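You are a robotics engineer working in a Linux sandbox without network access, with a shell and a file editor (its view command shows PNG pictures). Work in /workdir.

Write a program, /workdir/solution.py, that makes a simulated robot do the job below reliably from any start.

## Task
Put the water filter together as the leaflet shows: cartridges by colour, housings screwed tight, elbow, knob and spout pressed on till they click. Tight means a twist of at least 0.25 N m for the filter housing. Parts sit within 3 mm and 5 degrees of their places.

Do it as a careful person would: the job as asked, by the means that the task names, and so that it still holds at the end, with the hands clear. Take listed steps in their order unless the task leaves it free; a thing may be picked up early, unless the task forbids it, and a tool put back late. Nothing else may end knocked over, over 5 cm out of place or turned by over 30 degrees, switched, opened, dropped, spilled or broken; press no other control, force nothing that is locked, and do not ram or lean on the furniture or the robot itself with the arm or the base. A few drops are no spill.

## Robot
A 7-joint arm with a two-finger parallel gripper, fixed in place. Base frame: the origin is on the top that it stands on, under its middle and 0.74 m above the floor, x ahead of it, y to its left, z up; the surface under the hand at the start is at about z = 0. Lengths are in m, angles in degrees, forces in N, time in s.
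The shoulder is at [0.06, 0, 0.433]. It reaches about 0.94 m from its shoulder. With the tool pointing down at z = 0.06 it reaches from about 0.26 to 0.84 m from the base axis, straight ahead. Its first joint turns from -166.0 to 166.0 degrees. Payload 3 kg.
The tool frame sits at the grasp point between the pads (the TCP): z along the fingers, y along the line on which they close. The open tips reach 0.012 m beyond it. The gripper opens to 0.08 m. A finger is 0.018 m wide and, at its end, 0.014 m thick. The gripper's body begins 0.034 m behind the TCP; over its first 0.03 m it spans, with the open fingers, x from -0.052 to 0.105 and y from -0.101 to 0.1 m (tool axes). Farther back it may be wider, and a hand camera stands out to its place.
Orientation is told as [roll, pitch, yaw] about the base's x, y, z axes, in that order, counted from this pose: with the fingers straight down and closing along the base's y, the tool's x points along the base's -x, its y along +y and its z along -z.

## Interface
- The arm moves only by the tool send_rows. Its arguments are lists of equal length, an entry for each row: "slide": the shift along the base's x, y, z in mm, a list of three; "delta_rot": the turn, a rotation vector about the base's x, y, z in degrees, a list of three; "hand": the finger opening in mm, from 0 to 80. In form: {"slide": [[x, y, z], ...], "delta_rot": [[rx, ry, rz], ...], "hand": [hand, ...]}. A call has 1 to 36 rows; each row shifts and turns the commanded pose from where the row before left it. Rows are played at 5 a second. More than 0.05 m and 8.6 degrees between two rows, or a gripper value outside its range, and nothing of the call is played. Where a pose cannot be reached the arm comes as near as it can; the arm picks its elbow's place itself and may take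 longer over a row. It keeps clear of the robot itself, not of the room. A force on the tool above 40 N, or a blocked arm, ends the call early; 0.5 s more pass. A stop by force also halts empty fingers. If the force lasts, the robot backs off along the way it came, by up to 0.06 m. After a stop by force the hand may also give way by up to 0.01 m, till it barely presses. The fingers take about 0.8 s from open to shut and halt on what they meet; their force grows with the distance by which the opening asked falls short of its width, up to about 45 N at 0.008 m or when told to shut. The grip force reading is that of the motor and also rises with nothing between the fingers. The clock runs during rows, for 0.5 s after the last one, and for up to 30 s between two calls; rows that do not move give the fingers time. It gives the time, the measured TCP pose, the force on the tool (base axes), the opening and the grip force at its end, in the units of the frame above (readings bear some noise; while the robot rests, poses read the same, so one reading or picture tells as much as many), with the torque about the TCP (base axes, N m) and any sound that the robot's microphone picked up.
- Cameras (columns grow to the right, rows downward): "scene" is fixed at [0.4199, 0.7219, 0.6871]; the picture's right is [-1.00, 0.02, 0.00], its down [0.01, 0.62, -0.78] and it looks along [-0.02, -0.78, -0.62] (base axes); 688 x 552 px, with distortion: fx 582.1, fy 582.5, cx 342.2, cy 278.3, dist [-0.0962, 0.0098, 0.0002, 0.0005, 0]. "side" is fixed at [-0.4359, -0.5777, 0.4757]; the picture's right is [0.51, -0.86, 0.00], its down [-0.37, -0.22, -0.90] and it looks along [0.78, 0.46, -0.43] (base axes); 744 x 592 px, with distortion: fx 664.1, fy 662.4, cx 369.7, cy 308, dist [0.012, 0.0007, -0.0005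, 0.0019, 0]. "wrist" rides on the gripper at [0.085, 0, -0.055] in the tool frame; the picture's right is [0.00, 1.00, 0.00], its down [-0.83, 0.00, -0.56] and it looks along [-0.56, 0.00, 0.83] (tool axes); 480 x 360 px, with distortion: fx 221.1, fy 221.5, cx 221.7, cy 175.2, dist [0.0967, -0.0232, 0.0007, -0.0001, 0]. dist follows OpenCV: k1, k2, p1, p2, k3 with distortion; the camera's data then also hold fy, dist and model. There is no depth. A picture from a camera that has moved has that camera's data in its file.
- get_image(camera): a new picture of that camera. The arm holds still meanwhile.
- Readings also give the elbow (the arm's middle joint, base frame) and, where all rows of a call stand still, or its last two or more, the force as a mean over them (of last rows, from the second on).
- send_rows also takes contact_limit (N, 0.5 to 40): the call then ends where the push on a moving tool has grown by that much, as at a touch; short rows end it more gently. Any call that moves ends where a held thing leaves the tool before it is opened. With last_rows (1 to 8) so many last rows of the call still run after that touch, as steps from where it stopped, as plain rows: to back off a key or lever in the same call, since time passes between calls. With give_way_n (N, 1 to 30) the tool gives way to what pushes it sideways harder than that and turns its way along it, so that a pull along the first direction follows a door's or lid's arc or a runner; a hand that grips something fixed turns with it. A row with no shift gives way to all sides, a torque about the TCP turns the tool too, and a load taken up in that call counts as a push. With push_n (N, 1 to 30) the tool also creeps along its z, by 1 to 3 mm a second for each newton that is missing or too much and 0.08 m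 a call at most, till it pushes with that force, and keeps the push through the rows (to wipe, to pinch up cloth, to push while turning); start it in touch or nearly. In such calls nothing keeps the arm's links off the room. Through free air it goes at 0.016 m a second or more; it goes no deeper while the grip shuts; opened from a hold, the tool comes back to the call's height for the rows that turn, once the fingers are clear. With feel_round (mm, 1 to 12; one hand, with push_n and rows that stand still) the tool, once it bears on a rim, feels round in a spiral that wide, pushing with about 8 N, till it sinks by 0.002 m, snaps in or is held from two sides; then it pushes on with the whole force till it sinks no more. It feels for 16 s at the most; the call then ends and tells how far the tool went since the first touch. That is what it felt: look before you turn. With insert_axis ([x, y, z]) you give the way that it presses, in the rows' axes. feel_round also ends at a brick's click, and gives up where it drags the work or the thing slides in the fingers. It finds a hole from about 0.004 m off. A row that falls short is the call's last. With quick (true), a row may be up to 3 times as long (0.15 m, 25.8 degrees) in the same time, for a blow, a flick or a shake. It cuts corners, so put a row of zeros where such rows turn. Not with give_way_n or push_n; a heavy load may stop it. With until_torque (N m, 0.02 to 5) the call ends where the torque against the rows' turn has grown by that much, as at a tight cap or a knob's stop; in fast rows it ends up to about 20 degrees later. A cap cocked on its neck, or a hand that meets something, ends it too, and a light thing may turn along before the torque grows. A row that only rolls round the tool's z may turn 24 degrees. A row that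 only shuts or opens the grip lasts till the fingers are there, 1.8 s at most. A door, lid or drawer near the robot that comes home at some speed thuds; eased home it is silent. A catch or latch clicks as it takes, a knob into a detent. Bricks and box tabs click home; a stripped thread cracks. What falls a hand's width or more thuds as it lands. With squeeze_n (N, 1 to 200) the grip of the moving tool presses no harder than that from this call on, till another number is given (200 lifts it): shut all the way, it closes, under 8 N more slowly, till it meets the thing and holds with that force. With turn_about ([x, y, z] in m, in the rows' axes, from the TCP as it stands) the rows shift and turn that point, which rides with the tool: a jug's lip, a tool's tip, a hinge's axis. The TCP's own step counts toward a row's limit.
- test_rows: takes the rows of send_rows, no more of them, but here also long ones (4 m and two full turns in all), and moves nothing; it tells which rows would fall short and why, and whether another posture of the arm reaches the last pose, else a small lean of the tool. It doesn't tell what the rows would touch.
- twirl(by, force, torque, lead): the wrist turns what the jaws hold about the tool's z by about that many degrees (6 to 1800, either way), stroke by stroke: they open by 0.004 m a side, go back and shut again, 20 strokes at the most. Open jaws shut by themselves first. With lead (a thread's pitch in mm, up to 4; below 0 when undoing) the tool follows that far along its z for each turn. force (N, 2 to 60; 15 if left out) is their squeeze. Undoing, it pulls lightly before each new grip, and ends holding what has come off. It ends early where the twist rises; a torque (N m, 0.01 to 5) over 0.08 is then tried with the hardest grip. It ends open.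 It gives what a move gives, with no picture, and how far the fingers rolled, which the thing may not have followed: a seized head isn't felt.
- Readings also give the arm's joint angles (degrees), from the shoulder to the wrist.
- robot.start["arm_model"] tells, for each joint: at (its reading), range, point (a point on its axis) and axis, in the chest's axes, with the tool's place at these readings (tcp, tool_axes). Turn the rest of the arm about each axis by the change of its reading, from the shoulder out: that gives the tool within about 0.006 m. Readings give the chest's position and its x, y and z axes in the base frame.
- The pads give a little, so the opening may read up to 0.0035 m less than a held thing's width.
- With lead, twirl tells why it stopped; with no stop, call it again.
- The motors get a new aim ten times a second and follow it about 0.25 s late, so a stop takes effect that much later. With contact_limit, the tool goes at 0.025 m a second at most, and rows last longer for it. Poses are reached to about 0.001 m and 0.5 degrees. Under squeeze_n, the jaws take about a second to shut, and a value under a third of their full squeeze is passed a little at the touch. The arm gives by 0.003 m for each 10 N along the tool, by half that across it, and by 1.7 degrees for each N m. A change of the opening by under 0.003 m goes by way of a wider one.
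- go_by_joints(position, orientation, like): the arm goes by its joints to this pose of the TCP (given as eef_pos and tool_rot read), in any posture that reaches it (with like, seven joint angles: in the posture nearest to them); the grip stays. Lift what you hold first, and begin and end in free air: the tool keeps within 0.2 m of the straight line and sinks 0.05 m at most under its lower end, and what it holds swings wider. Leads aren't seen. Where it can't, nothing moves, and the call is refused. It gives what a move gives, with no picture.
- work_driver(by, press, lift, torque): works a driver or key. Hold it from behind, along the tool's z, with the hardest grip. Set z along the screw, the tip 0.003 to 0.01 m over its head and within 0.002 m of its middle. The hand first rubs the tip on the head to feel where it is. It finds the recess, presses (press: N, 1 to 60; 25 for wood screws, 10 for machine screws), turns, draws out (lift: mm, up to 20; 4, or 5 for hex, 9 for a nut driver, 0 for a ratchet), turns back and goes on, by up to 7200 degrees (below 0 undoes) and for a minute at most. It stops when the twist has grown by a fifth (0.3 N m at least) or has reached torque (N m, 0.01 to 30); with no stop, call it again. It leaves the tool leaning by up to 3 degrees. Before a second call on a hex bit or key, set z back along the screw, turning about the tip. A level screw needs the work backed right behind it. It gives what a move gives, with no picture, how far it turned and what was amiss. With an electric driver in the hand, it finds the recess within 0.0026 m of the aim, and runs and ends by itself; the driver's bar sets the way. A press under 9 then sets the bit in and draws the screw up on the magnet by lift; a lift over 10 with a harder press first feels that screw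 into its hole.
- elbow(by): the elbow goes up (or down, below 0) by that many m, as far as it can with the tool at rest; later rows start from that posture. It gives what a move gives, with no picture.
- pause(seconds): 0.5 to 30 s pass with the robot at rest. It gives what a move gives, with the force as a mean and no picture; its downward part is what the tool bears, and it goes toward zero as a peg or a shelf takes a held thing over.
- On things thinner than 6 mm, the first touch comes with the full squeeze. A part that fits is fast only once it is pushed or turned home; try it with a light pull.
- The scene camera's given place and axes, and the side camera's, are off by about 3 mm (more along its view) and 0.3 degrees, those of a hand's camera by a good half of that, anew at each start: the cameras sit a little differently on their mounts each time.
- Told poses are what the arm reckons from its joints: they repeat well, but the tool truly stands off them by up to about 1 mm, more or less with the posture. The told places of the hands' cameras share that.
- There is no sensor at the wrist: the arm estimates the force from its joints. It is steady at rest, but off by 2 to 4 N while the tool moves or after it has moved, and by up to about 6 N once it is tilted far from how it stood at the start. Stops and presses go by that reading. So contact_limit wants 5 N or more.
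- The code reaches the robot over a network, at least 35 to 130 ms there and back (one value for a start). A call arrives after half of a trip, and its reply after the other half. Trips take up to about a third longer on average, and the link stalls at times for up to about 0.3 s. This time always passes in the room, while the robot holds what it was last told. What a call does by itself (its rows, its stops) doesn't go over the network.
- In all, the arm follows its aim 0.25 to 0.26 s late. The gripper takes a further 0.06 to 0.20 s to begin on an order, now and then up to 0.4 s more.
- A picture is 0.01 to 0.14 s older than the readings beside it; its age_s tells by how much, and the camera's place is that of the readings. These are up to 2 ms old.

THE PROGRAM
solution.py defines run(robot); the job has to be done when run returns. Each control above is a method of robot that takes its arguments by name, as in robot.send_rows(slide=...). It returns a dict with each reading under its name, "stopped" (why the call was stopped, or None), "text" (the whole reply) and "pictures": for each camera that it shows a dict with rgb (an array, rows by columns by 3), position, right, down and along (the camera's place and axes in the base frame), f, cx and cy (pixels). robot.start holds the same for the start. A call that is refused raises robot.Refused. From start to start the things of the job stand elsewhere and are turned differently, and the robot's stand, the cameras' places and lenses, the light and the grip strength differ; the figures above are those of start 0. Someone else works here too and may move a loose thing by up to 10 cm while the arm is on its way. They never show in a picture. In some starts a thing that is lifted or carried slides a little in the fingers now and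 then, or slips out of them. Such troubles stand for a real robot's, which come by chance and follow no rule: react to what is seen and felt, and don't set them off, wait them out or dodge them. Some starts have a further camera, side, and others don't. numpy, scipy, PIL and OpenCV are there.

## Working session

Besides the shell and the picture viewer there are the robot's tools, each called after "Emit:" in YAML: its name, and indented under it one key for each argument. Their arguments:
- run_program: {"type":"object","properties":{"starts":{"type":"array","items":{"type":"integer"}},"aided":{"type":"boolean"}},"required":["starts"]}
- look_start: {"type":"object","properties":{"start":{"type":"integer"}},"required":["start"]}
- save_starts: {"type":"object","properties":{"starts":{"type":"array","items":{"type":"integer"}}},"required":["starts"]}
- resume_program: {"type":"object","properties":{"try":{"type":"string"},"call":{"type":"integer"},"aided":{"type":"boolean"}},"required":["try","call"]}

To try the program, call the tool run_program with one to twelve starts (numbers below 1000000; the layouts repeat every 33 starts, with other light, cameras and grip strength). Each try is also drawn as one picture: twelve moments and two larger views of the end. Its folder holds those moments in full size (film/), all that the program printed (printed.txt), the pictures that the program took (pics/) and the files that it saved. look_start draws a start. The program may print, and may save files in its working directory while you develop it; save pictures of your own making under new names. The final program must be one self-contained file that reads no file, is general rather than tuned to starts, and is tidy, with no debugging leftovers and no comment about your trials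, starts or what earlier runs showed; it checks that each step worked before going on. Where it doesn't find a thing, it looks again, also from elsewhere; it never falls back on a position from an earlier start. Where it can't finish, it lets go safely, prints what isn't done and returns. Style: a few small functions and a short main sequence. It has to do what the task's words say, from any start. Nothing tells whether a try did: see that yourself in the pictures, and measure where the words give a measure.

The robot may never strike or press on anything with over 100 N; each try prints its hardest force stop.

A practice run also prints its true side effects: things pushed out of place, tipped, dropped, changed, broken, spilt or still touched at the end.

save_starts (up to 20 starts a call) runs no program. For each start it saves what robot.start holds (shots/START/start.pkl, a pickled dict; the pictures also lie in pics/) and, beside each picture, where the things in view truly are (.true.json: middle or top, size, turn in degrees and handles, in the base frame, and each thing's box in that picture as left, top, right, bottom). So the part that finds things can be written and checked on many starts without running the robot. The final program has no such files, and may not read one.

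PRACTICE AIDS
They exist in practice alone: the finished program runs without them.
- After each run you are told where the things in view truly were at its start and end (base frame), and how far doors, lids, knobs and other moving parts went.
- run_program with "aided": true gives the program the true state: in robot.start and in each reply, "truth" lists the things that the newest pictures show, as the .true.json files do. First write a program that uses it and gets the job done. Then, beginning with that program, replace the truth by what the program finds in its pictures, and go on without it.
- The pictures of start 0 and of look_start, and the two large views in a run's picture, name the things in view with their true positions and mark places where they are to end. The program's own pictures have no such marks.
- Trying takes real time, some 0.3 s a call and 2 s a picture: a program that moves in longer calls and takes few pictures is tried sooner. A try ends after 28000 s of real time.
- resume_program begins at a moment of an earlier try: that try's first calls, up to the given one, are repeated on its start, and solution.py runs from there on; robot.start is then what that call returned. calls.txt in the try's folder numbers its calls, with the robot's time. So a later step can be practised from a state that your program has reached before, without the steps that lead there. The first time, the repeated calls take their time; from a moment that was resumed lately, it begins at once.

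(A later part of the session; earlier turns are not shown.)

Emit:
run_program:
  starts: [135,136,137,138,139,140,141,142,143,144,145,146]
  aided: true

```text
start 135: the program ran to its end; ended at 1202 s after 765 calls; force stops 0; side effects: none; picture: runs/026_start135/film.png
truly, at the start (base frame, m): filter base middle [0.24, 0.243, 0.032], turned -89.0 degrees; housing seal middle [0.175, -0.002, 0.018], turned -90.0 degrees; white sediment cartridge middle [0.25, 0.499, 0.048], turned 147.0 degrees; cartridge stopper middle [0.411, 0.119, 0.012], turned 91.0 degrees; housing seal middle [0.265, -0.002, 0.018], turned -90.0 degrees; black carbon cartridge middle [0.388, 0.412, 0.048], turned 43.0 degrees; cartridge stopper middle [0.447, -0.091, 0.012], turned 74.0 degrees; housing seal middle [0.355, -0.002, 0.018], turned -90.0 degrees; orange ceramic cartridge middle [-0.006, 0.397, 0.048], turned 15.0 degrees; cartridge stopper middle [0.349, 0.15, 0.012], turned -27.0 degrees; inlet screen middle [-0.007, -0.159, 0.014], turned 91.0 degrees; filter housing middle [0.126, 0.626, 0.065], turned -105.0 degrees; filter housing middle [0.152, 0.47, 0.065], turned -91.0 degrees; filter housing middle [0.416, 0.536, 0.065], turned -46.0 degrees; inlet elbow middle [0.262, -0.148, 0.026], turned 147.0 degrees; swan neck spout middle [0.37, -0.092, 0.102], turned 180.0 degrees
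truly, at the end (base frame, m): filter base middle [0.208, 0.348, 0.032], turned -52.0 degrees; housing seal middle [0.175, -0.002, 0.018], turned -90.0 degrees; white sediment cartridge middle [0.166, 0.424, 0.096], turned -92.0 degrees; cartridge stopper middle [0.166, 0.424, 0.146], turned 170.0 degrees; housing seal middle [0.265, -0.002, 0.018], turned -90.0 degrees; black carbon cartridge middle [0.22, 0.357, 0.096], turned 167.0 degrees; cartridge stopper middle [0.273, 0.289, 0.146], turned -89.0 degrees; housing seal middle [0.355, -0.002, 0.018], turned -90.0 degrees; orange ceramic cartridge middle [0.273, 0.289, 0.096], turned -92.0 degrees; cartridge stopper middle [0.22, 0.357, 0.146], turned -169.0 degrees; inlet screen middle [-0.007, -0.159, 0.014], turned 91.0 degrees; filter housing middle [0.126, 0.626, 0.065], turned -105.0 degrees; filter housing middle [0.04, 0.521, 0.065], turned -78.0 degrees; filter housing middle [0.416, 0.536, 0.065], turned -46.0 degrees; inlet elbow middle [0.262, -0.148, 0.026], turned 147.0 degrees; swan neck spout middle [0.37, -0.092, 0.102], turned 180.0 degrees
Attempt 1: dropped on purpose.
Attempt 1: dropped on purpose.
Attempt 1: the stopper is not where it was.
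Attempt 2: dropped on purpose.
Attempt 3: the hand was stopped: stopped in row 3: the arm was blocked (forearm on something outside); the commanded pose is now the measured one.
Attempt 4: the stopper is not where it was.

start 136: the program ran to its end; ended at 1624 s after 1038 calls; force stops 0; side effects: none; picture: runs/026_start136/film.png
truly, at the start (base frame, m): filter base middle [0.24, 0.464, 0.032], turned -176.0 degrees; housing seal middle [0.173, 0.14, 0.018], turned -90.0 degrees; white sediment cartridge middle [0.323, 0.665, 0.048], turned 6.0 degrees; cartridge stopper middle [0.333, 0.242, 0.012], turned -48.0 degrees; housing seal middle [0.263, 0.141, 0.018], turned -90.0 degrees; black carbon cartridge middle [0.44, 0.628, 0.048], turned 146.0 degrees; cartridge stopper middle [0.317, 0.315, 0.012], turned 177.0 degrees; housing seal middle [0.353, 0.141, 0.018], turned -90.0 degrees; orange ceramic cartridge middle [0.204, 0.603, 0.048], turned 172.0 degrees; cartridge stopper middle [0.458, 0.207, 0.012], turned 76.0 degrees; inlet screen middle [0.229, -0.099, 0.014], turned 83.0 degrees; filter housing middle [0.159, 0.719, 0.065], turned -147.0 degrees; filter housing middle [0.337, 0.763, 0.065], turned 88.0 degrees; filter housing middle [0.426, 0.733, 0.065], turned 147.0 degrees; inlet elbow middle [0.293, -0.092, 0.018], turned 117.0 degrees; swan neck spout middle [0.368, 0.051, 0.102], turned -180.0 degrees
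truly, at the end (base frame, m): filter base middle [0.24, 0.464, 0.032], turned -176.0 degrees; housing seal middle [0.173, 0.141, 0.018], turned -89.0 degrees; white sediment cartridge middle [0.323, 0.665, 0.048], turned 6.0 degrees; cartridge stopper middle [0.333, 0.242, 0.012], turned -48.0 degrees; housing seal middle [0.263, 0.142, 0.018], turned -89.0 degrees; black carbon cartridge middle [0.44, 0.631, 0.048], turned 147.0 degrees; cartridge stopper middle [0.317, 0.315, 0.012], turned 177.0 degrees; housing seal middle [0.353, 0.143, 0.018], turned -89.0 degrees; orange ceramic cartridge middle [0.204, 0.603, 0.048], turned 172.0 degrees; cartridge stopper middle [0.458, 0.207, 0.012], turned 76.0 degrees; inlet screen middle [0.39, 0.462, 0.052], turned 58.0 degrees; filter housing middle [0.159, 0.719, 0.065], turned -147.0 degrees; filter housing middle [0.337, 0.763, 0.065], turned 88.0 degrees; filter housing middle [0.426, 0.733, 0.065], turned 147.0 degrees; inlet elbow middle [0.391, 0.453, 0.063], turned -177.0 degrees; swan neck spout middle [0.093, 0.468, 0.123], turned 178.0 degrees
Attempt 1: dropped on purpose.
Attempt 2: the hand fell short.
Attempt 1: dropped on purpose.
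Attempt 2: the elbow is not where it was.
Attempt 3: the elbow is not where it was.
Attempt 4: the grip missed the elbow.
Attempt 1: dropped on purpose.
Attempt 2: there is no way to grip the knob.
Attempt 3: there is no way to grip the knob.
Attempt 4: there is no way to grip the knob.
Attempt 5: there is no way to grip the knob.
Attempt 6: there is no way to grip the knob.
Attempt 7: there is no way to grip the knob.
gave up knob

start 137: the program ran to its end; ended at 918 s after 587 calls; force stops 0; side effects: none; picture: runs/026_start137/film.png
truly, at the start (base frame, m): filter base middle [0.23, 0.346, 0.032], turned -91.0 degrees; housing seal middle [0.175, 0.098, 0.018], turned -90.0 degrees; white sediment cartridge middle [0.418, 0.548, 0.048], turned 66.0 degrees; cartridge stopper middle [0.118, 0.405, 0.012], turned 130.0 degrees; housing seal middle [0.265, 0.098, 0.018], turned -90.0 degrees; black carbon cartridge middle [0.374, 0.447, 0.048], turned 161.0 degrees; cartridge stopper middle [0.369, 0.272, 0.012], turned 29.0 degrees; housing seal middle [0.355, 0.098, 0.018], turned -90.0 degrees; orange ceramic cartridge middle [0.005, 0.415, 0.048], turned -165.0 degrees; cartridge stopper middle [0.423, 0.212, 0.012], turned 81.0 degrees; inlet screen middle [0.459, 0.0, 0.014], turned 142.0 degrees; filter housing middle [0.102, 0.697, 0.065], turned 66.0 degrees; filter housing middle [0.253, 0.699, 0.065], turned -111.0 degrees; filter housing middle [0.389, 0.643, 0.065], turned -19.0 degrees; inlet elbow middle [0.213, -0.054, 0.026], turned -92.0 degrees; swan neck spout middle [0.37, 0.008, 0.102], turned 180.0 degrees
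truly, at the end (base frame, m): filter base middle [0.246, 0.375, 0.032], turned -84.0 degrees; housing seal middle [0.175, 0.098, 0.018], turned -90.0 degrees; white sediment cartridge middle [0.25, 0.461, 0.096], turned 172.0 degrees; cartridge stopper middle [0.26, 0.376, 0.146], turned -155.0 degrees; housing seal middle [0.265, 0.098, 0.018], turned -90.0 degrees; black carbon cartridge middle [0.26, 0.376, 0.096], turned 91.0 degrees; cartridge stopper middle [0.25, 0.462, 0.146], turned 66.0 degrees; housing seal middle [0.355, 0.098, 0.018], turned -90.0 degrees; orange ceramic cartridge middle [0.269, 0.29, 0.096], turned -166.0 degrees; cartridge stopper middle [0.227, 0.283, 0.044], turned -127.0 degrees; inlet screen middle [0.459, 0.0, 0.014], turned 142.0 degrees; filter housing middle [0.102, 0.697, 0.065], turned 66.0 degrees; filter housing middle [0.253, 0.699, 0.065], turned -111.0 degrees; filter housing middle [0.389, 0.643, 0.065], turned -19.0 degrees; inlet elbow middle [0.213, -0.054, 0.026], turned -92.0 degrees; swan neck spout middle [0.37, 0.008, 0.102], turned 180.0 degrees
Attempt 1: dropped on purpose.
Attempt 1: dropped on purpose.
Attempt 1: there is no way to grip the stopper.
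Attempt 2: there is no way to grip the stopper.
Attempt 3: there is no way to grip the stopper.
Attempt 4: there is no way to grip the stopper.
Attempt 5: there is no way to grip the stopper.
Attempt 6: there is no way to grip the stopper.
Attempt 7: there is no way to grip the stopper.
gave up stopper

start 138: the program ran to its end; ended at 944 s after 587 calls; force stops 0; side effects: none; picture: runs/026_start138/film.png
truly, at the start (base frame, m): filter base middle [0.263, 0.399, 0.032], turned 179.0 degrees; housing seal middle [0.206, 0.168, 0.018], turned -94.0 degrees; white sediment cartridge middle [0.295, 0.591, 0.048], turned -128.0 degrees; cartridge stopper middle [0.409, 0.248, 0.012], turned -168.0 degrees; housing seal middle [0.296, 0.162, 0.018], turned -94.0 degrees; black carbon cartridge middle [0.446, 0.525, 0.048], turned 65.0 degrees; cartridge stopper middle [0.48, 0.339, 0.012], turned -1.0 degrees; housing seal middle [0.385, 0.156, 0.018], turned -94.0 degrees; orange ceramic cartridge middle [0.172, 0.547, 0.048], turned -127.0 degrees; cartridge stopper middle [0.223, 0.298, 0.012], turned -166.0 degrees; inlet screen middle [0.376, -0.047, 0.014], turned -146.0 degrees; filter housing middle [0.181, 0.654, 0.065], turned -118.0 degrees; filter housing middle [0.291, 0.685, 0.065], turned -81.0 degrees; filter housing middle [0.416, 0.736, 0.065], turned -92.0 degrees; inlet elbow middle [0.211, -0.086, 0.018], turned -108.0 degrees; swan neck spout middle [0.395, 0.065, 0.102], turned 176.0 degrees
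truly, at the end (base frame, m): filter base middle [0.263, 0.399, 0.032], turned 179.0 degrees; housing seal middle [0.206, 0.168, 0.018], turned -94.0 degrees; white sediment cartridge middle [0.295, 0.591, 0.048], turned -128.0 degrees; cartridge stopper middle [0.409, 0.248, 0.012], turned -168.0 degrees; housing seal middle [0.296, 0.162, 0.018], turned -94.0 degrees; black carbon cartridge middle [0.446, 0.525, 0.048], turned 65.0 degrees; cartridge stopper middle [0.48, 0.339, 0.012], turned -1.0 degrees; housing seal middle [0.385, 0.156, 0.018], turned -94.0 degrees; orange ceramic cartridge middle [0.172, 0.547, 0.048], turned -127.0 degrees; cartridge stopper middle [0.223, 0.298, 0.012], turned -166.0 degrees; inlet screen middle [0.412, 0.384, 0.052], turned -147.0 degrees; filter housing middle [0.181, 0.654, 0.065], turned -118.0 degrees; filter housing middle [0.291, 0.685, 0.065], turned -81.0 degrees; filter housing middle [0.416, 0.736, 0.065], turned -92.0 degrees; inlet elbow middle [0.159, -0.068, 0.018], turned -108.0 degrees; swan neck spout middle [0.113, 0.417, 0.123], turned 178.0 degrees
Attempt 1: dropped on purpose.
Attempt 1: dropped on purpose.
Attempt 2: there is no way to grip the elbow.
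Attempt 3: there is no way to grip the elbow.
Attempt 4: there is no way to grip the elbow.
Attempt 5: there is no way to grip the elbow.
Attempt 6: there is no way to grip the elbow.
Attempt 7: there is no way to grip the elbow.
gave up elbow
Attempt 1: dropped on purpose.
Attempt 2: something is in the fingers' way.

start 139: the program ran to its end; ended at 1823 s after 1166 calls; force stops 0; side effects: none; picture: runs/026_start139/film.png
truly, at the start (base frame, m): filter base middle [0.274, 0.187, 0.032], turned -87.0 degrees; housing seal middle [0.225, -0.052, 0.018], turned -90.0 degrees; white sediment cartridge middle [0.234, 0.43, 0.048], turned -4.0 degrees; cartridge stopper middle [0.108, -0.292, 0.012], turned -120.0 degrees; housing seal middle [0.315, -0.052, 0.018], turned -90.0 degrees; black carbon cartridge middle [0.386, 0.439, 0.048], turned -1.0 degrees; cartridge stopper middle [0.526, -0.119, 0.012], turned 111.0 degrees; housing seal middle [0.405, -0.052, 0.018], turned -90.0 degrees; orange ceramic cartridge middle [0.146, 0.268, 0.048], turned 165.0 degrees; cartridge stopper middle [0.382, 0.062, 0.012], turned -4.0 degrees; inlet screen middle [0.476, -0.167, 0.014], turned 76.0 degrees; filter housing middle [0.166, 0.507, 0.065], turned 72.0 degrees; filter housing middle [0.271, 0.569, 0.065], turned 165.0 degrees; filter housing middle [0.504, 0.547, 0.065], turned 61.0 degrees; inlet elbow middle [0.33, -0.285, 0.018], turned 155.0 degrees; swan neck spout middle [0.42, -0.142, 0.102], turned 180.0 degrees
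truly, at the end (base frame, m): filter base middle [0.332, 0.236, 0.032], turned -43.0 degrees; housing seal middle [0.225, -0.052, 0.018], turned -90.0 degrees; white sediment cartridge middle [0.279, 0.305, 0.096], turned 125.0 degrees; cartridge stopper middle [0.343, 0.246, 0.146], turned -104.0 degrees; housing seal middle [0.315, -0.052, 0.018], turned -90.0 degrees; black carbon cartridge middle [0.342, 0.246, 0.096], turned 98.0 degrees; cartridge stopper middle [0.404, 0.401, 0.016], turned -148.0 degrees; housing seal middle [0.405, -0.052, 0.018], turned -90.0 degrees; orange ceramic cartridge middle [0.405, 0.188, 0.096], turned 104.0 degrees; cartridge stopper middle [0.279, 0.306, 0.146], turned -8.0 degrees; inlet screen middle [0.476, -0.167, 0.014], turned 76.0 degrees; filter housing middle [0.166, 0.507, 0.065], turned 72.0 degrees; filter housing middle [0.271, 0.569, 0.065], turned 165.0 degrees; filter housing middle [0.504, 0.547, 0.065], turned 61.0 degrees; inlet elbow middle [0.33, -0.285, 0.018], turned 155.0 degrees; swan neck spout middle [0.42, -0.142, 0.102], turned 180.0 degrees
Attempt 1: dropped on purpose.
Attempt 1: dropped on purpose.
Attempt 1: dropped on purpose.
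Attempt 2: the stopper is not where it was.
Attempt 3: no stopper was found.
Attempt 4: no stopper was found.
Attempt 5: no stopper was found.
crash RuntimeError('dev time')

start 140: the program ran to its end; ended at 1446 s after 949 calls; force stops 0; side effects: none; picture: runs/026_start140/film.png
truly, at the start (base frame, m): filter base middle [0.311, 0.136, 0.032], turned -92.0 degrees; housing seal middle [0.225, -0.102, 0.018], turned -90.0 degrees; white sediment cartridge middle [0.346, 0.39, 0.048], turned -11.0 degrees; cartridge stopper middle [0.587, -0.121, 0.012], turned -41.0 degrees; housing seal middle [0.315, -0.102, 0.018], turned -90.0 degrees; black carbon cartridge middle [0.45, 0.325, 0.048], turned -51.0 degrees; cartridge stopper middle [0.513, -0.125, 0.012], turned -157.0 degrees; housing seal middle [0.405, -0.102, 0.018], turned -90.0 degrees; orange ceramic cartridge middle [0.223, 0.36, 0.048], turned -174.0 degrees; cartridge stopper middle [0.194, -0.347, 0.012], turned -26.0 degrees; inlet screen middle [0.473, -0.012, 0.014], turned -115.0 degrees; filter housing middle [0.151, 0.447, 0.065], turned -154.0 degrees; filter housing middle [0.349, 0.496, 0.065], turned -99.0 degrees; filter housing middle [0.522, 0.447, 0.065], turned 58.0 degrees; inlet elbow middle [0.105, -0.279, 0.018], turned -150.0 degrees; swan neck spout middle [0.42, -0.192, 0.102], turned 180.0 degrees
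truly, at the end (base frame, m): filter base middle [0.357, 0.165, 0.032], turned -63.0 degrees; housing seal middle [0.259, -0.111, 0.015], turned -91.0 degrees; white sediment cartridge middle [0.346, 0.39, 0.048], turned -11.0 degrees; cartridge stopper middle [0.587, -0.121, 0.012], turned -41.0 degrees; housing seal middle [0.341, -0.11, 0.017], turned -92.0 degrees; black carbon cartridge middle [0.451, 0.325, 0.048], turned -51.0 degrees; cartridge stopper middle [0.513, -0.125, 0.012], turned -157.0 degrees; housing seal middle [0.425, -0.114, 0.017], turned -93.0 degrees; orange ceramic cartridge middle [0.223, 0.36, 0.048], turned -174.0 degrees; cartridge stopper middle [0.194, -0.347, 0.012], turned -26.0 degrees; inlet screen middle [0.298, 0.304, 0.052], turned 18.0 degrees; filter housing middle [0.151, 0.447, 0.065], turned -154.0 degrees; filter housing middle [0.349, 0.496, 0.065], turned -99.0 degrees; filter housing middle [0.522, 0.447, 0.065], turned 58.0 degrees; inlet elbow middle [0.42, 0.365, 0.018], turned 119.0 degrees; swan neck spout middle [0.413, 0.026, 0.123], turned -64.0 degrees
Attempt 1: dropped on purpose.
Attempt 1: dropped on purpose.
Attempt 2: there is no way to grip the elbow.
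Attempt 3: there is no way to grip the elbow.
Attempt 4: there is no way to grip the elbow.
Attempt 5: there is no way to grip the elbow.
Attempt 6: there is no way to grip the elbow.
Attempt 7: there is no way to grip the elbow.
gave up elbow
Attempt 1: dropped on purpose.
Attempt 2: the knob does not go in.
Attempt 1: the spout is not where it was.

start 141: the program ran to its end; ended at 1889 s after 1202 calls; force stops 0; side effects: none; picture: runs/026_start141/film.png
truly, at the start (base frame, m): filter base middle [0.212, 0.162, 0.032], turned -84.0 degrees; housing seal middle [0.174, -0.089, 0.018], turned -87.0 degrees; white sediment cartridge middle [0.334, 0.319, 0.048], turned 82.0 degrees; cartridge stopper middle [0.246, -0.218, 0.02], turned -125.0 degrees; housing seal middle [0.264, -0.085, 0.018], turned -87.0 degrees; black carbon cartridge middle [0.361, 0.241, 0.048], turned -147.0 degrees; cartridge stopper middle [0.305, -0.193, 0.02], turned -115.0 degrees; housing seal middle [0.354, -0.081, 0.018], turned -87.0 degrees; orange ceramic cartridge middle [0.171, 0.401, 0.048], turned 57.0 degrees; cartridge stopper middle [0.371, -0.317, 0.012], turned 37.0 degrees; inlet screen middle [0.282, -0.308, 0.014], turned -10.0 degrees; filter housing middle [0.037, 0.476, 0.065], turned 136.0 degrees; filter housing middle [0.186, 0.497, 0.065], turned -124.0 degrees; filter housing middle [0.407, 0.495, 0.065], turned 138.0 degrees; inlet elbow middle [0.172, -0.29, 0.014], turned -151.0 degrees; swan neck spout middle [0.374, -0.17, 0.102], turned -177.0 degrees
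truly, at the end (base frame, m): filter base middle [0.339, 0.251, 0.032], turned -84.0 degrees; housing seal middle [0.174, -0.089, 0.018], turned -87.0 degrees; white sediment cartridge middle [0.344, 0.339, 0.096], turned 67.0 degrees; cartridge stopper middle [0.344, 0.339, 0.145], turned -131.0 degrees; housing seal middle [0.264, -0.085, 0.018], turned -87.0 degrees; black carbon cartridge middle [0.353, 0.253, 0.096], turned -65.0 degrees; cartridge stopper middle [0.139, 0.36, 0.016], turned 60.0 degrees; housing seal middle [0.354, -0.081, 0.018], turned -87.0 degrees; orange ceramic cartridge middle [0.362, 0.167, 0.096], turned 70.0 degrees; cartridge stopper middle [0.436, -0.367, 0.013], turned 78.0 degrees; inlet screen middle [0.269, -0.333, 0.01], turned -20.0 degrees; filter housing middle [0.037, 0.476, 0.065], turned 136.0 degrees; filter housing middle [0.186, 0.497, 0.065], turned -124.0 degrees; filter housing middle [0.407, 0.495, 0.065], turned 138.0 degrees; inlet elbow middle [0.172, -0.29, 0.014], turned -151.0 degrees; swan neck spout middle [0.382, -0.172, 0.103], turned 173.0 degrees
Attempt 1: dropped on purpose.
Attempt 1: dropped on purpose.
Attempt 2: the stopper is not where it was.
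Attempt 3: the stopper is not where it was.
Attempt 4: the hand was stopped: stopped in row 1: the held thing left the tool; the commanded pose is now the measured one.
crash RuntimeError('dev time')

start 142: the program ran to its end; ended at 651 s after 485 calls; force stops 0; side effects: none; picture: runs/026_start142/film.png
truly, at the start (base frame, m): filter base middle [0.309, 0.133, 0.032], turned -92.0 degrees; housing seal middle [0.146, -0.156, 0.018], turned -91.0 degrees; white sediment cartridge middle [0.239, 0.375, 0.048], turned 72.0 degrees; cartridge stopper middle [0.443, -0.047, 0.012], turned 155.0 degrees; housing seal middle [0.236, -0.157, 0.018], turned -91.0 degrees; black carbon cartridge middle [0.542, 0.364, 0.048], turned 105.0 degrees; cartridge stopper middle [0.409, -0.332, 0.012], turned -5.0 degrees; housing seal middle [0.326, -0.159, 0.018], turned -91.0 degrees; orange ceramic cartridge middle [0.104, 0.362, 0.048], turned 85.0 degrees; cartridge stopper middle [0.416, 0.167, 0.012], turned -23.0 degrees; inlet screen middle [0.113, -0.294, 0.022], turned 62.0 degrees; filter housing middle [0.162, 0.489, 0.065], turned -105.0 degrees; filter housing middle [0.396, 0.405, 0.065], turned 178.0 degrees; filter housing middle [0.465, 0.5, 0.065], turned 85.0 degrees; inlet elbow middle [0.209, -0.323, 0.024], turned 2.0 degrees; swan neck spout middle [0.34, -0.25, 0.102], turned 179.0 degrees
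truly, at the end (base frame, m): filter base middle [0.357, 0.162, 0.032], turned -70.0 degrees; housing seal middle [0.146, -0.156, 0.018], turned -91.0 degrees; white sediment cartridge middle [0.239, 0.375, 0.048], turned 72.0 degrees; cartridge stopper middle [0.443, -0.047, 0.012], turned 155.0 degrees; housing seal middle [0.236, -0.157, 0.018], turned -91.0 degrees; black carbon cartridge middle [0.542, 0.364, 0.048], turned 105.0 degrees; cartridge stopper middle [0.409, -0.332, 0.012], turned -5.0 degrees; housing seal middle [0.326, -0.159, 0.018], turned -91.0 degrees; orange ceramic cartridge middle [0.104, 0.362, 0.048], turned 85.0 degrees; cartridge stopper middle [0.459, -0.18, 0.012], turned -21.0 degrees; filter housing middle [0.162, 0.489, 0.065], turned -105.0 degrees; filter housing middle [0.396, 0.405, 0.065], turned 178.0 degrees; filter housing middle [0.465, 0.5, 0.065], turned 85.0 degrees; inlet elbow middle [0.326, 0.31, 0.063], turned -71.0 degrees; swan neck spout middle [0.396, 0.017, 0.123], turned -70.0 degrees; flow knob middle [0.377, 0.01, 0.046], turned 126.0 degrees
Attempt 1: dropped on purpose.
Attempt 1: dropped on purpose.
Attempt 1: dropped on purpose.
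Attempt 2: the knob is not where it was.

start 143: the program ran to its end; ended at 1472 s after 958 calls; force stops 0; side effects: none; picture: runs/026_start143/film.png
truly, at the start (base frame, m): filter base middle [0.265, 0.203, 0.032], turned -84.0 degrees; housing seal middle [0.175, -0.052, 0.018], turned -90.0 degrees; white sediment cartridge middle [0.132, 0.357, 0.048], turned -32.0 degrees; cartridge stopper middle [0.169, -0.294, 0.012], turned 14.0 degrees; housing seal middle [0.265, -0.052, 0.018], turned -90.0 degrees; black carbon cartridge middle [0.382, 0.444, 0.048], turned 172.0 degrees; cartridge stopper middle [0.384, -0.256, 0.012], turned -105.0 degrees; housing seal middle [0.355, -0.052, 0.018], turned -90.0 degrees; orange ceramic cartridge middle [0.12, 0.26, 0.048], turned 165.0 degrees; cartridge stopper middle [0.324, -0.181, 0.02], turned -41.0 degrees; inlet screen middle [0.4, 0.072, 0.014], turned -63.0 degrees; filter housing middle [0.009, 0.428, 0.065], turned 12.0 degrees; filter housing middle [0.144, 0.457, 0.065], turned -62.0 degrees; filter housing middle [0.361, 0.55, 0.065], turned -88.0 degrees; inlet elbow middle [0.097, -0.247, 0.018], turned 178.0 degrees; swan neck spout middle [0.37, -0.142, 0.102], turned 180.0 degrees
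truly, at the end (base frame, m): filter base middle [0.305, 0.267, 0.032], turned -70.0 degrees; housing seal middle [0.175, -0.052, 0.018], turned -90.0 degrees; white sediment cartridge middle [0.287, 0.352, 0.096], turned 8.0 degrees; cartridge stopper middle [0.287, 0.352, 0.146], turned 117.0 degrees; housing seal middle [0.265, -0.052, 0.018], turned -90.0 degrees; black carbon cartridge middle [0.318, 0.272, 0.096], turned -119.0 degrees; cartridge stopper middle [0.318, 0.272, 0.146], turned 3.0 degrees; housing seal middle [0.355, -0.052, 0.018], turned -90.0 degrees; orange ceramic cartridge middle [0.348, 0.191, 0.096], turned 65.0 degrees; cartridge stopper middle [0.348, 0.192, 0.146], turned -14.0 degrees; inlet screen middle [0.4, 0.072, 0.014], turned -63.0 degrees; filter housing middle [0.009, 0.428, 0.065], turned 12.0 degrees; filter housing middle [0.144, 0.457, 0.065], turned -62.0 degrees; filter housing middle [0.361, 0.55, 0.065], turned -88.0 degrees; inlet elbow middle [0.097, -0.247, 0.018], turned 178.0 degrees; swan neck spout middle [0.37, -0.142, 0.102], turned 180.0 degrees
Attempt 1: dropped on purpose.
Attempt 1: dropped on purpose.
Attempt 1: dropped on purpose.
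Attempt 2: the stopper is not where it was.

start 144: the program ran to its end; ended at 1753 s after 1037 calls; force stops 0; side effects: filter knob on the floor; picture: runs/026_start144/film.png
truly, at the start (base frame, m): filter base middle [0.143, 0.275, 0.032], turned -44.0 degrees; housing seal middle [0.275, 0.071, 0.018], turned -47.0 degrees; white sediment cartridge middle [-0.034, 0.447, 0.048], turned 59.0 degrees; cartridge stopper middle [0.439, 0.119, 0.02], turned -19.0 degrees; housing seal middle [0.341, 0.133, 0.018], turned -47.0 degrees; black carbon cartridge middle [0.174, 0.44, 0.048], turned -12.0 degrees; cartridge stopper middle [0.547, 0.27, 0.012], turned -136.0 degrees; housing seal middle [0.407, 0.194, 0.018], turned -47.0 degrees; orange ceramic cartridge middle [-0.012, 0.255, 0.048], turned 164.0 degrees; cartridge stopper middle [0.341, 0.288, 0.012], turned -55.0 degrees; inlet screen middle [0.564, 0.152, 0.014], turned -169.0 degrees; filter housing middle [-0.131, 0.323, 0.065], turned 72.0 degrees; filter housing middle [0.038, 0.543, 0.065], turned -32.0 degrees; filter housing middle [0.07, 0.695, 0.065], turned -28.0 degrees; inlet elbow middle [0.204, -0.115, 0.018], turned -100.0 degrees; swan neck spout middle [0.48, 0.139, 0.102], turned -137.0 degrees
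truly, at the end (base frame, m): filter base middle [0.133, 0.328, 0.032], turned -4.0 degrees; housing seal middle [0.275, 0.071, 0.018], turned -47.0 degrees; white sediment cartridge middle [-0.034, 0.447, 0.048], turned 59.0 degrees; cartridge stopper middle [0.439, 0.119, 0.02], turned -19.0 degrees; housing seal middle [0.341, 0.133, 0.018], turned -47.0 degrees; black carbon cartridge middle [0.174, 0.44, 0.048], turned -12.0 degrees; cartridge stopper middle [0.547, 0.27, 0.012], turned -136.0 degrees; housing seal middle [0.407, 0.194, 0.018], turned -47.0 degrees; orange ceramic cartridge middle [-0.012, 0.255, 0.048], turned 164.0 degrees; cartridge stopper middle [0.341, 0.288, 0.012], turned -55.0 degrees; inlet screen middle [-0.016, 0.35, 0.052], turned -138.0 degrees; filter housing middle [-0.131, 0.323, 0.065], turned 72.0 degrees; filter housing middle [0.038, 0.543, 0.065], turned -32.0 degrees; filter housing middle [0.07, 0.695, 0.065], turned -28.0 degrees; inlet elbow middle [-0.001, 0.399, 0.05], turned -3.0 degrees; swan neck spout middle [0.48, 0.139, 0.102], turned -137.0 degrees
Attempt 1: dropped on purpose.
Attempt 1: the elbow is not where it was.
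Attempt 2: dropped on purpose.
Attempt 3: no elbow was found.
Attempt 4: there is no way to grip the elbow.
Attempt 5: there is no way to grip the elbow.
Attempt 6: there is no place to look from.
Attempt 7: the elbow is not where it was.
gave up elbow
Attempt 1: dropped on purpose.
crash RuntimeError('dev time')

start 145: the program ran to its end; ended at 587 s after 394 calls; force stops 0; side effects: none; picture: runs/026_start145/film.png
truly, at the start (base frame, m): filter base middle [0.488, 0.053, 0.032], turned 140.0 degrees; housing seal middle [0.225, -0.085, 0.018], turned -134.0 degrees; white sediment cartridge middle [0.691, 0.086, 0.048], turned 170.0 degrees; cartridge stopper middle [0.274, 0.01, 0.012], turned -106.0 degrees; housing seal middle [0.289, -0.148, 0.018], turned -134.0 degrees; black carbon cartridge middle [0.774, 0.036, 0.048], turned 59.0 degrees; cartridge stopper middle [0.41, -0.067, 0.012], turned -25.0 degrees; housing seal middle [0.353, -0.211, 0.018], turned -134.0 degrees; orange ceramic cartridge middle [0.481, 0.23, 0.048], turned -3.0 degrees; cartridge stopper middle [0.368, -0.433, 0.012], turned -61.0 degrees; inlet screen middle [0.441, -0.218, 0.014], turned 99.0 degrees; filter housing middle [0.56, 0.283, 0.065], turned -63.0 degrees; filter housing middle [0.698, 0.238, 0.065], turned -123.0 degrees; filter housing middle [0.765, 0.179, 0.065], turned -156.0 degrees; inlet elbow middle [-0.01, -0.175, 0.018], turned -104.0 degrees; swan neck spout middle [0.301, -0.286, 0.102], turned 135.0 degrees
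truly, at the end (base frame, m): filter base middle [0.488, 0.053, 0.032], turned 140.0 degrees; housing seal middle [0.225, -0.085, 0.018], turned -134.0 degrees; white sediment cartridge middle [0.544, -0.013, 0.096], turned -52.0 degrees; cartridge stopper middle [0.544, -0.013, 0.146], turned -164.0 degrees; housing seal middle [0.289, -0.148, 0.018], turned -134.0 degrees; black carbon cartridge middle [0.478, 0.042, 0.096], turned -72.0 degrees; cartridge stopper middle [0.479, 0.042, 0.146], turned 45.0 degrees; housing seal middle [0.353, -0.211, 0.018], turned -134.0 degrees; orange ceramic cartridge middle [0.413, 0.098, 0.096], turned -125.0 degrees; cartridge stopper middle [0.412, 0.098, 0.146], turned 164.0 degrees; inlet screen middle [0.441, -0.218, 0.014], turned 99.0 degrees; filter housing middle [0.56, 0.283, 0.065], turned -63.0 degrees; filter housing middle [0.698, 0.238, 0.065], turned -123.0 degrees; filter housing middle [0.765, 0.179, 0.065], turned -156.0 degrees; inlet elbow middle [-0.01, -0.175, 0.018], turned -104.0 degrees; swan neck spout middle [0.301, -0.286, 0.102], turned 135.0 degrees
Attempt 1: dropped on purpose.
Attempt 1: dropped on purpose.
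Attempt 1: dropped on purpose.

start 146: the program ran to its end; ended at 1256 s after 888 calls; force stops 0; side effects: none; picture: runs/026_start146/film.png
truly, at the start (base frame, m): filter base middle [0.234, 0.306, 0.032], turned 171.0 degrees; housing seal middle [0.2, 0.074, 0.018], turned -84.0 degrees; white sediment cartridge middle [0.329, 0.437, 0.048], turned 50.0 degrees; cartridge stopper middle [0.271, 0.005, 0.02], turned -59.0 degrees; housing seal middle [0.289, 0.083, 0.018], turned -84.0 degrees; black carbon cartridge middle [0.413, 0.439, 0.048], turned -94.0 degrees; cartridge stopper middle [0.552, 0.048, 0.012], turned 29.0 degrees; housing seal middle [0.379, 0.092, 0.018], turned -84.0 degrees; orange ceramic cartridge middle [0.126, 0.461, 0.048], turned -21.0 degrees; cartridge stopper middle [0.281, -0.205, 0.012], turned -2.0 degrees; inlet screen middle [0.475, -0.104, 0.014], turned -165.0 degrees; filter housing middle [0.133, 0.572, 0.065], turned -3.0 degrees; filter housing middle [0.284, 0.649, 0.065], turned 45.0 degrees; filter housing middle [0.422, 0.646, 0.065], turned 173.0 degrees; inlet elbow middle [0.309, -0.108, 0.014], turned 179.0 degrees; swan neck spout middle [0.403, 0.004, 0.102], turned -174.0 degrees
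truly, at the end (base frame, m): filter base middle [0.223, 0.337, 0.032], turned 170.0 degrees; housing seal middle [0.2, 0.074, 0.018], turned -84.0 degrees; white sediment cartridge middle [0.329, 0.437, 0.048], turned 50.0 degrees; cartridge stopper middle [0.271, 0.005, 0.02], turned -59.0 degrees; housing seal middle [0.289, 0.083, 0.018], turned -84.0 degrees; black carbon cartridge middle [0.413, 0.439, 0.048], turned -94.0 degrees; cartridge stopper middle [0.552, 0.048, 0.012], turned 29.0 degrees; housing seal middle [0.379, 0.092, 0.018], turned -84.0 degrees; orange ceramic cartridge middle [0.126, 0.461, 0.048], turned -21.0 degrees; cartridge stopper middle [0.281, -0.205, 0.012], turned -2.0 degrees; inlet screen middle [0.368, 0.3, 0.052], turned -73.0 degrees; filter housing middle [0.133, 0.572, 0.065], turned -3.0 degrees; filter housing middle [0.284, 0.649, 0.065], turned 45.0 degrees; filter housing middle [0.422, 0.646, 0.065], turned 173.0 degrees; inlet elbow middle [0.367, 0.291, 0.063], turned 170.0 degrees; swan neck spout middle [0.078, 0.377, 0.123], turned 170.0 degrees
Attempt 1: dropped on purpose.
Attempt 1: dropped on purpose.
Attempt 2: the elbow is not where it was.
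Attempt 1: dropped on purpose.
Attempt 2: the knob is not where it was.
Attempt 3: the knob does not go in.
```

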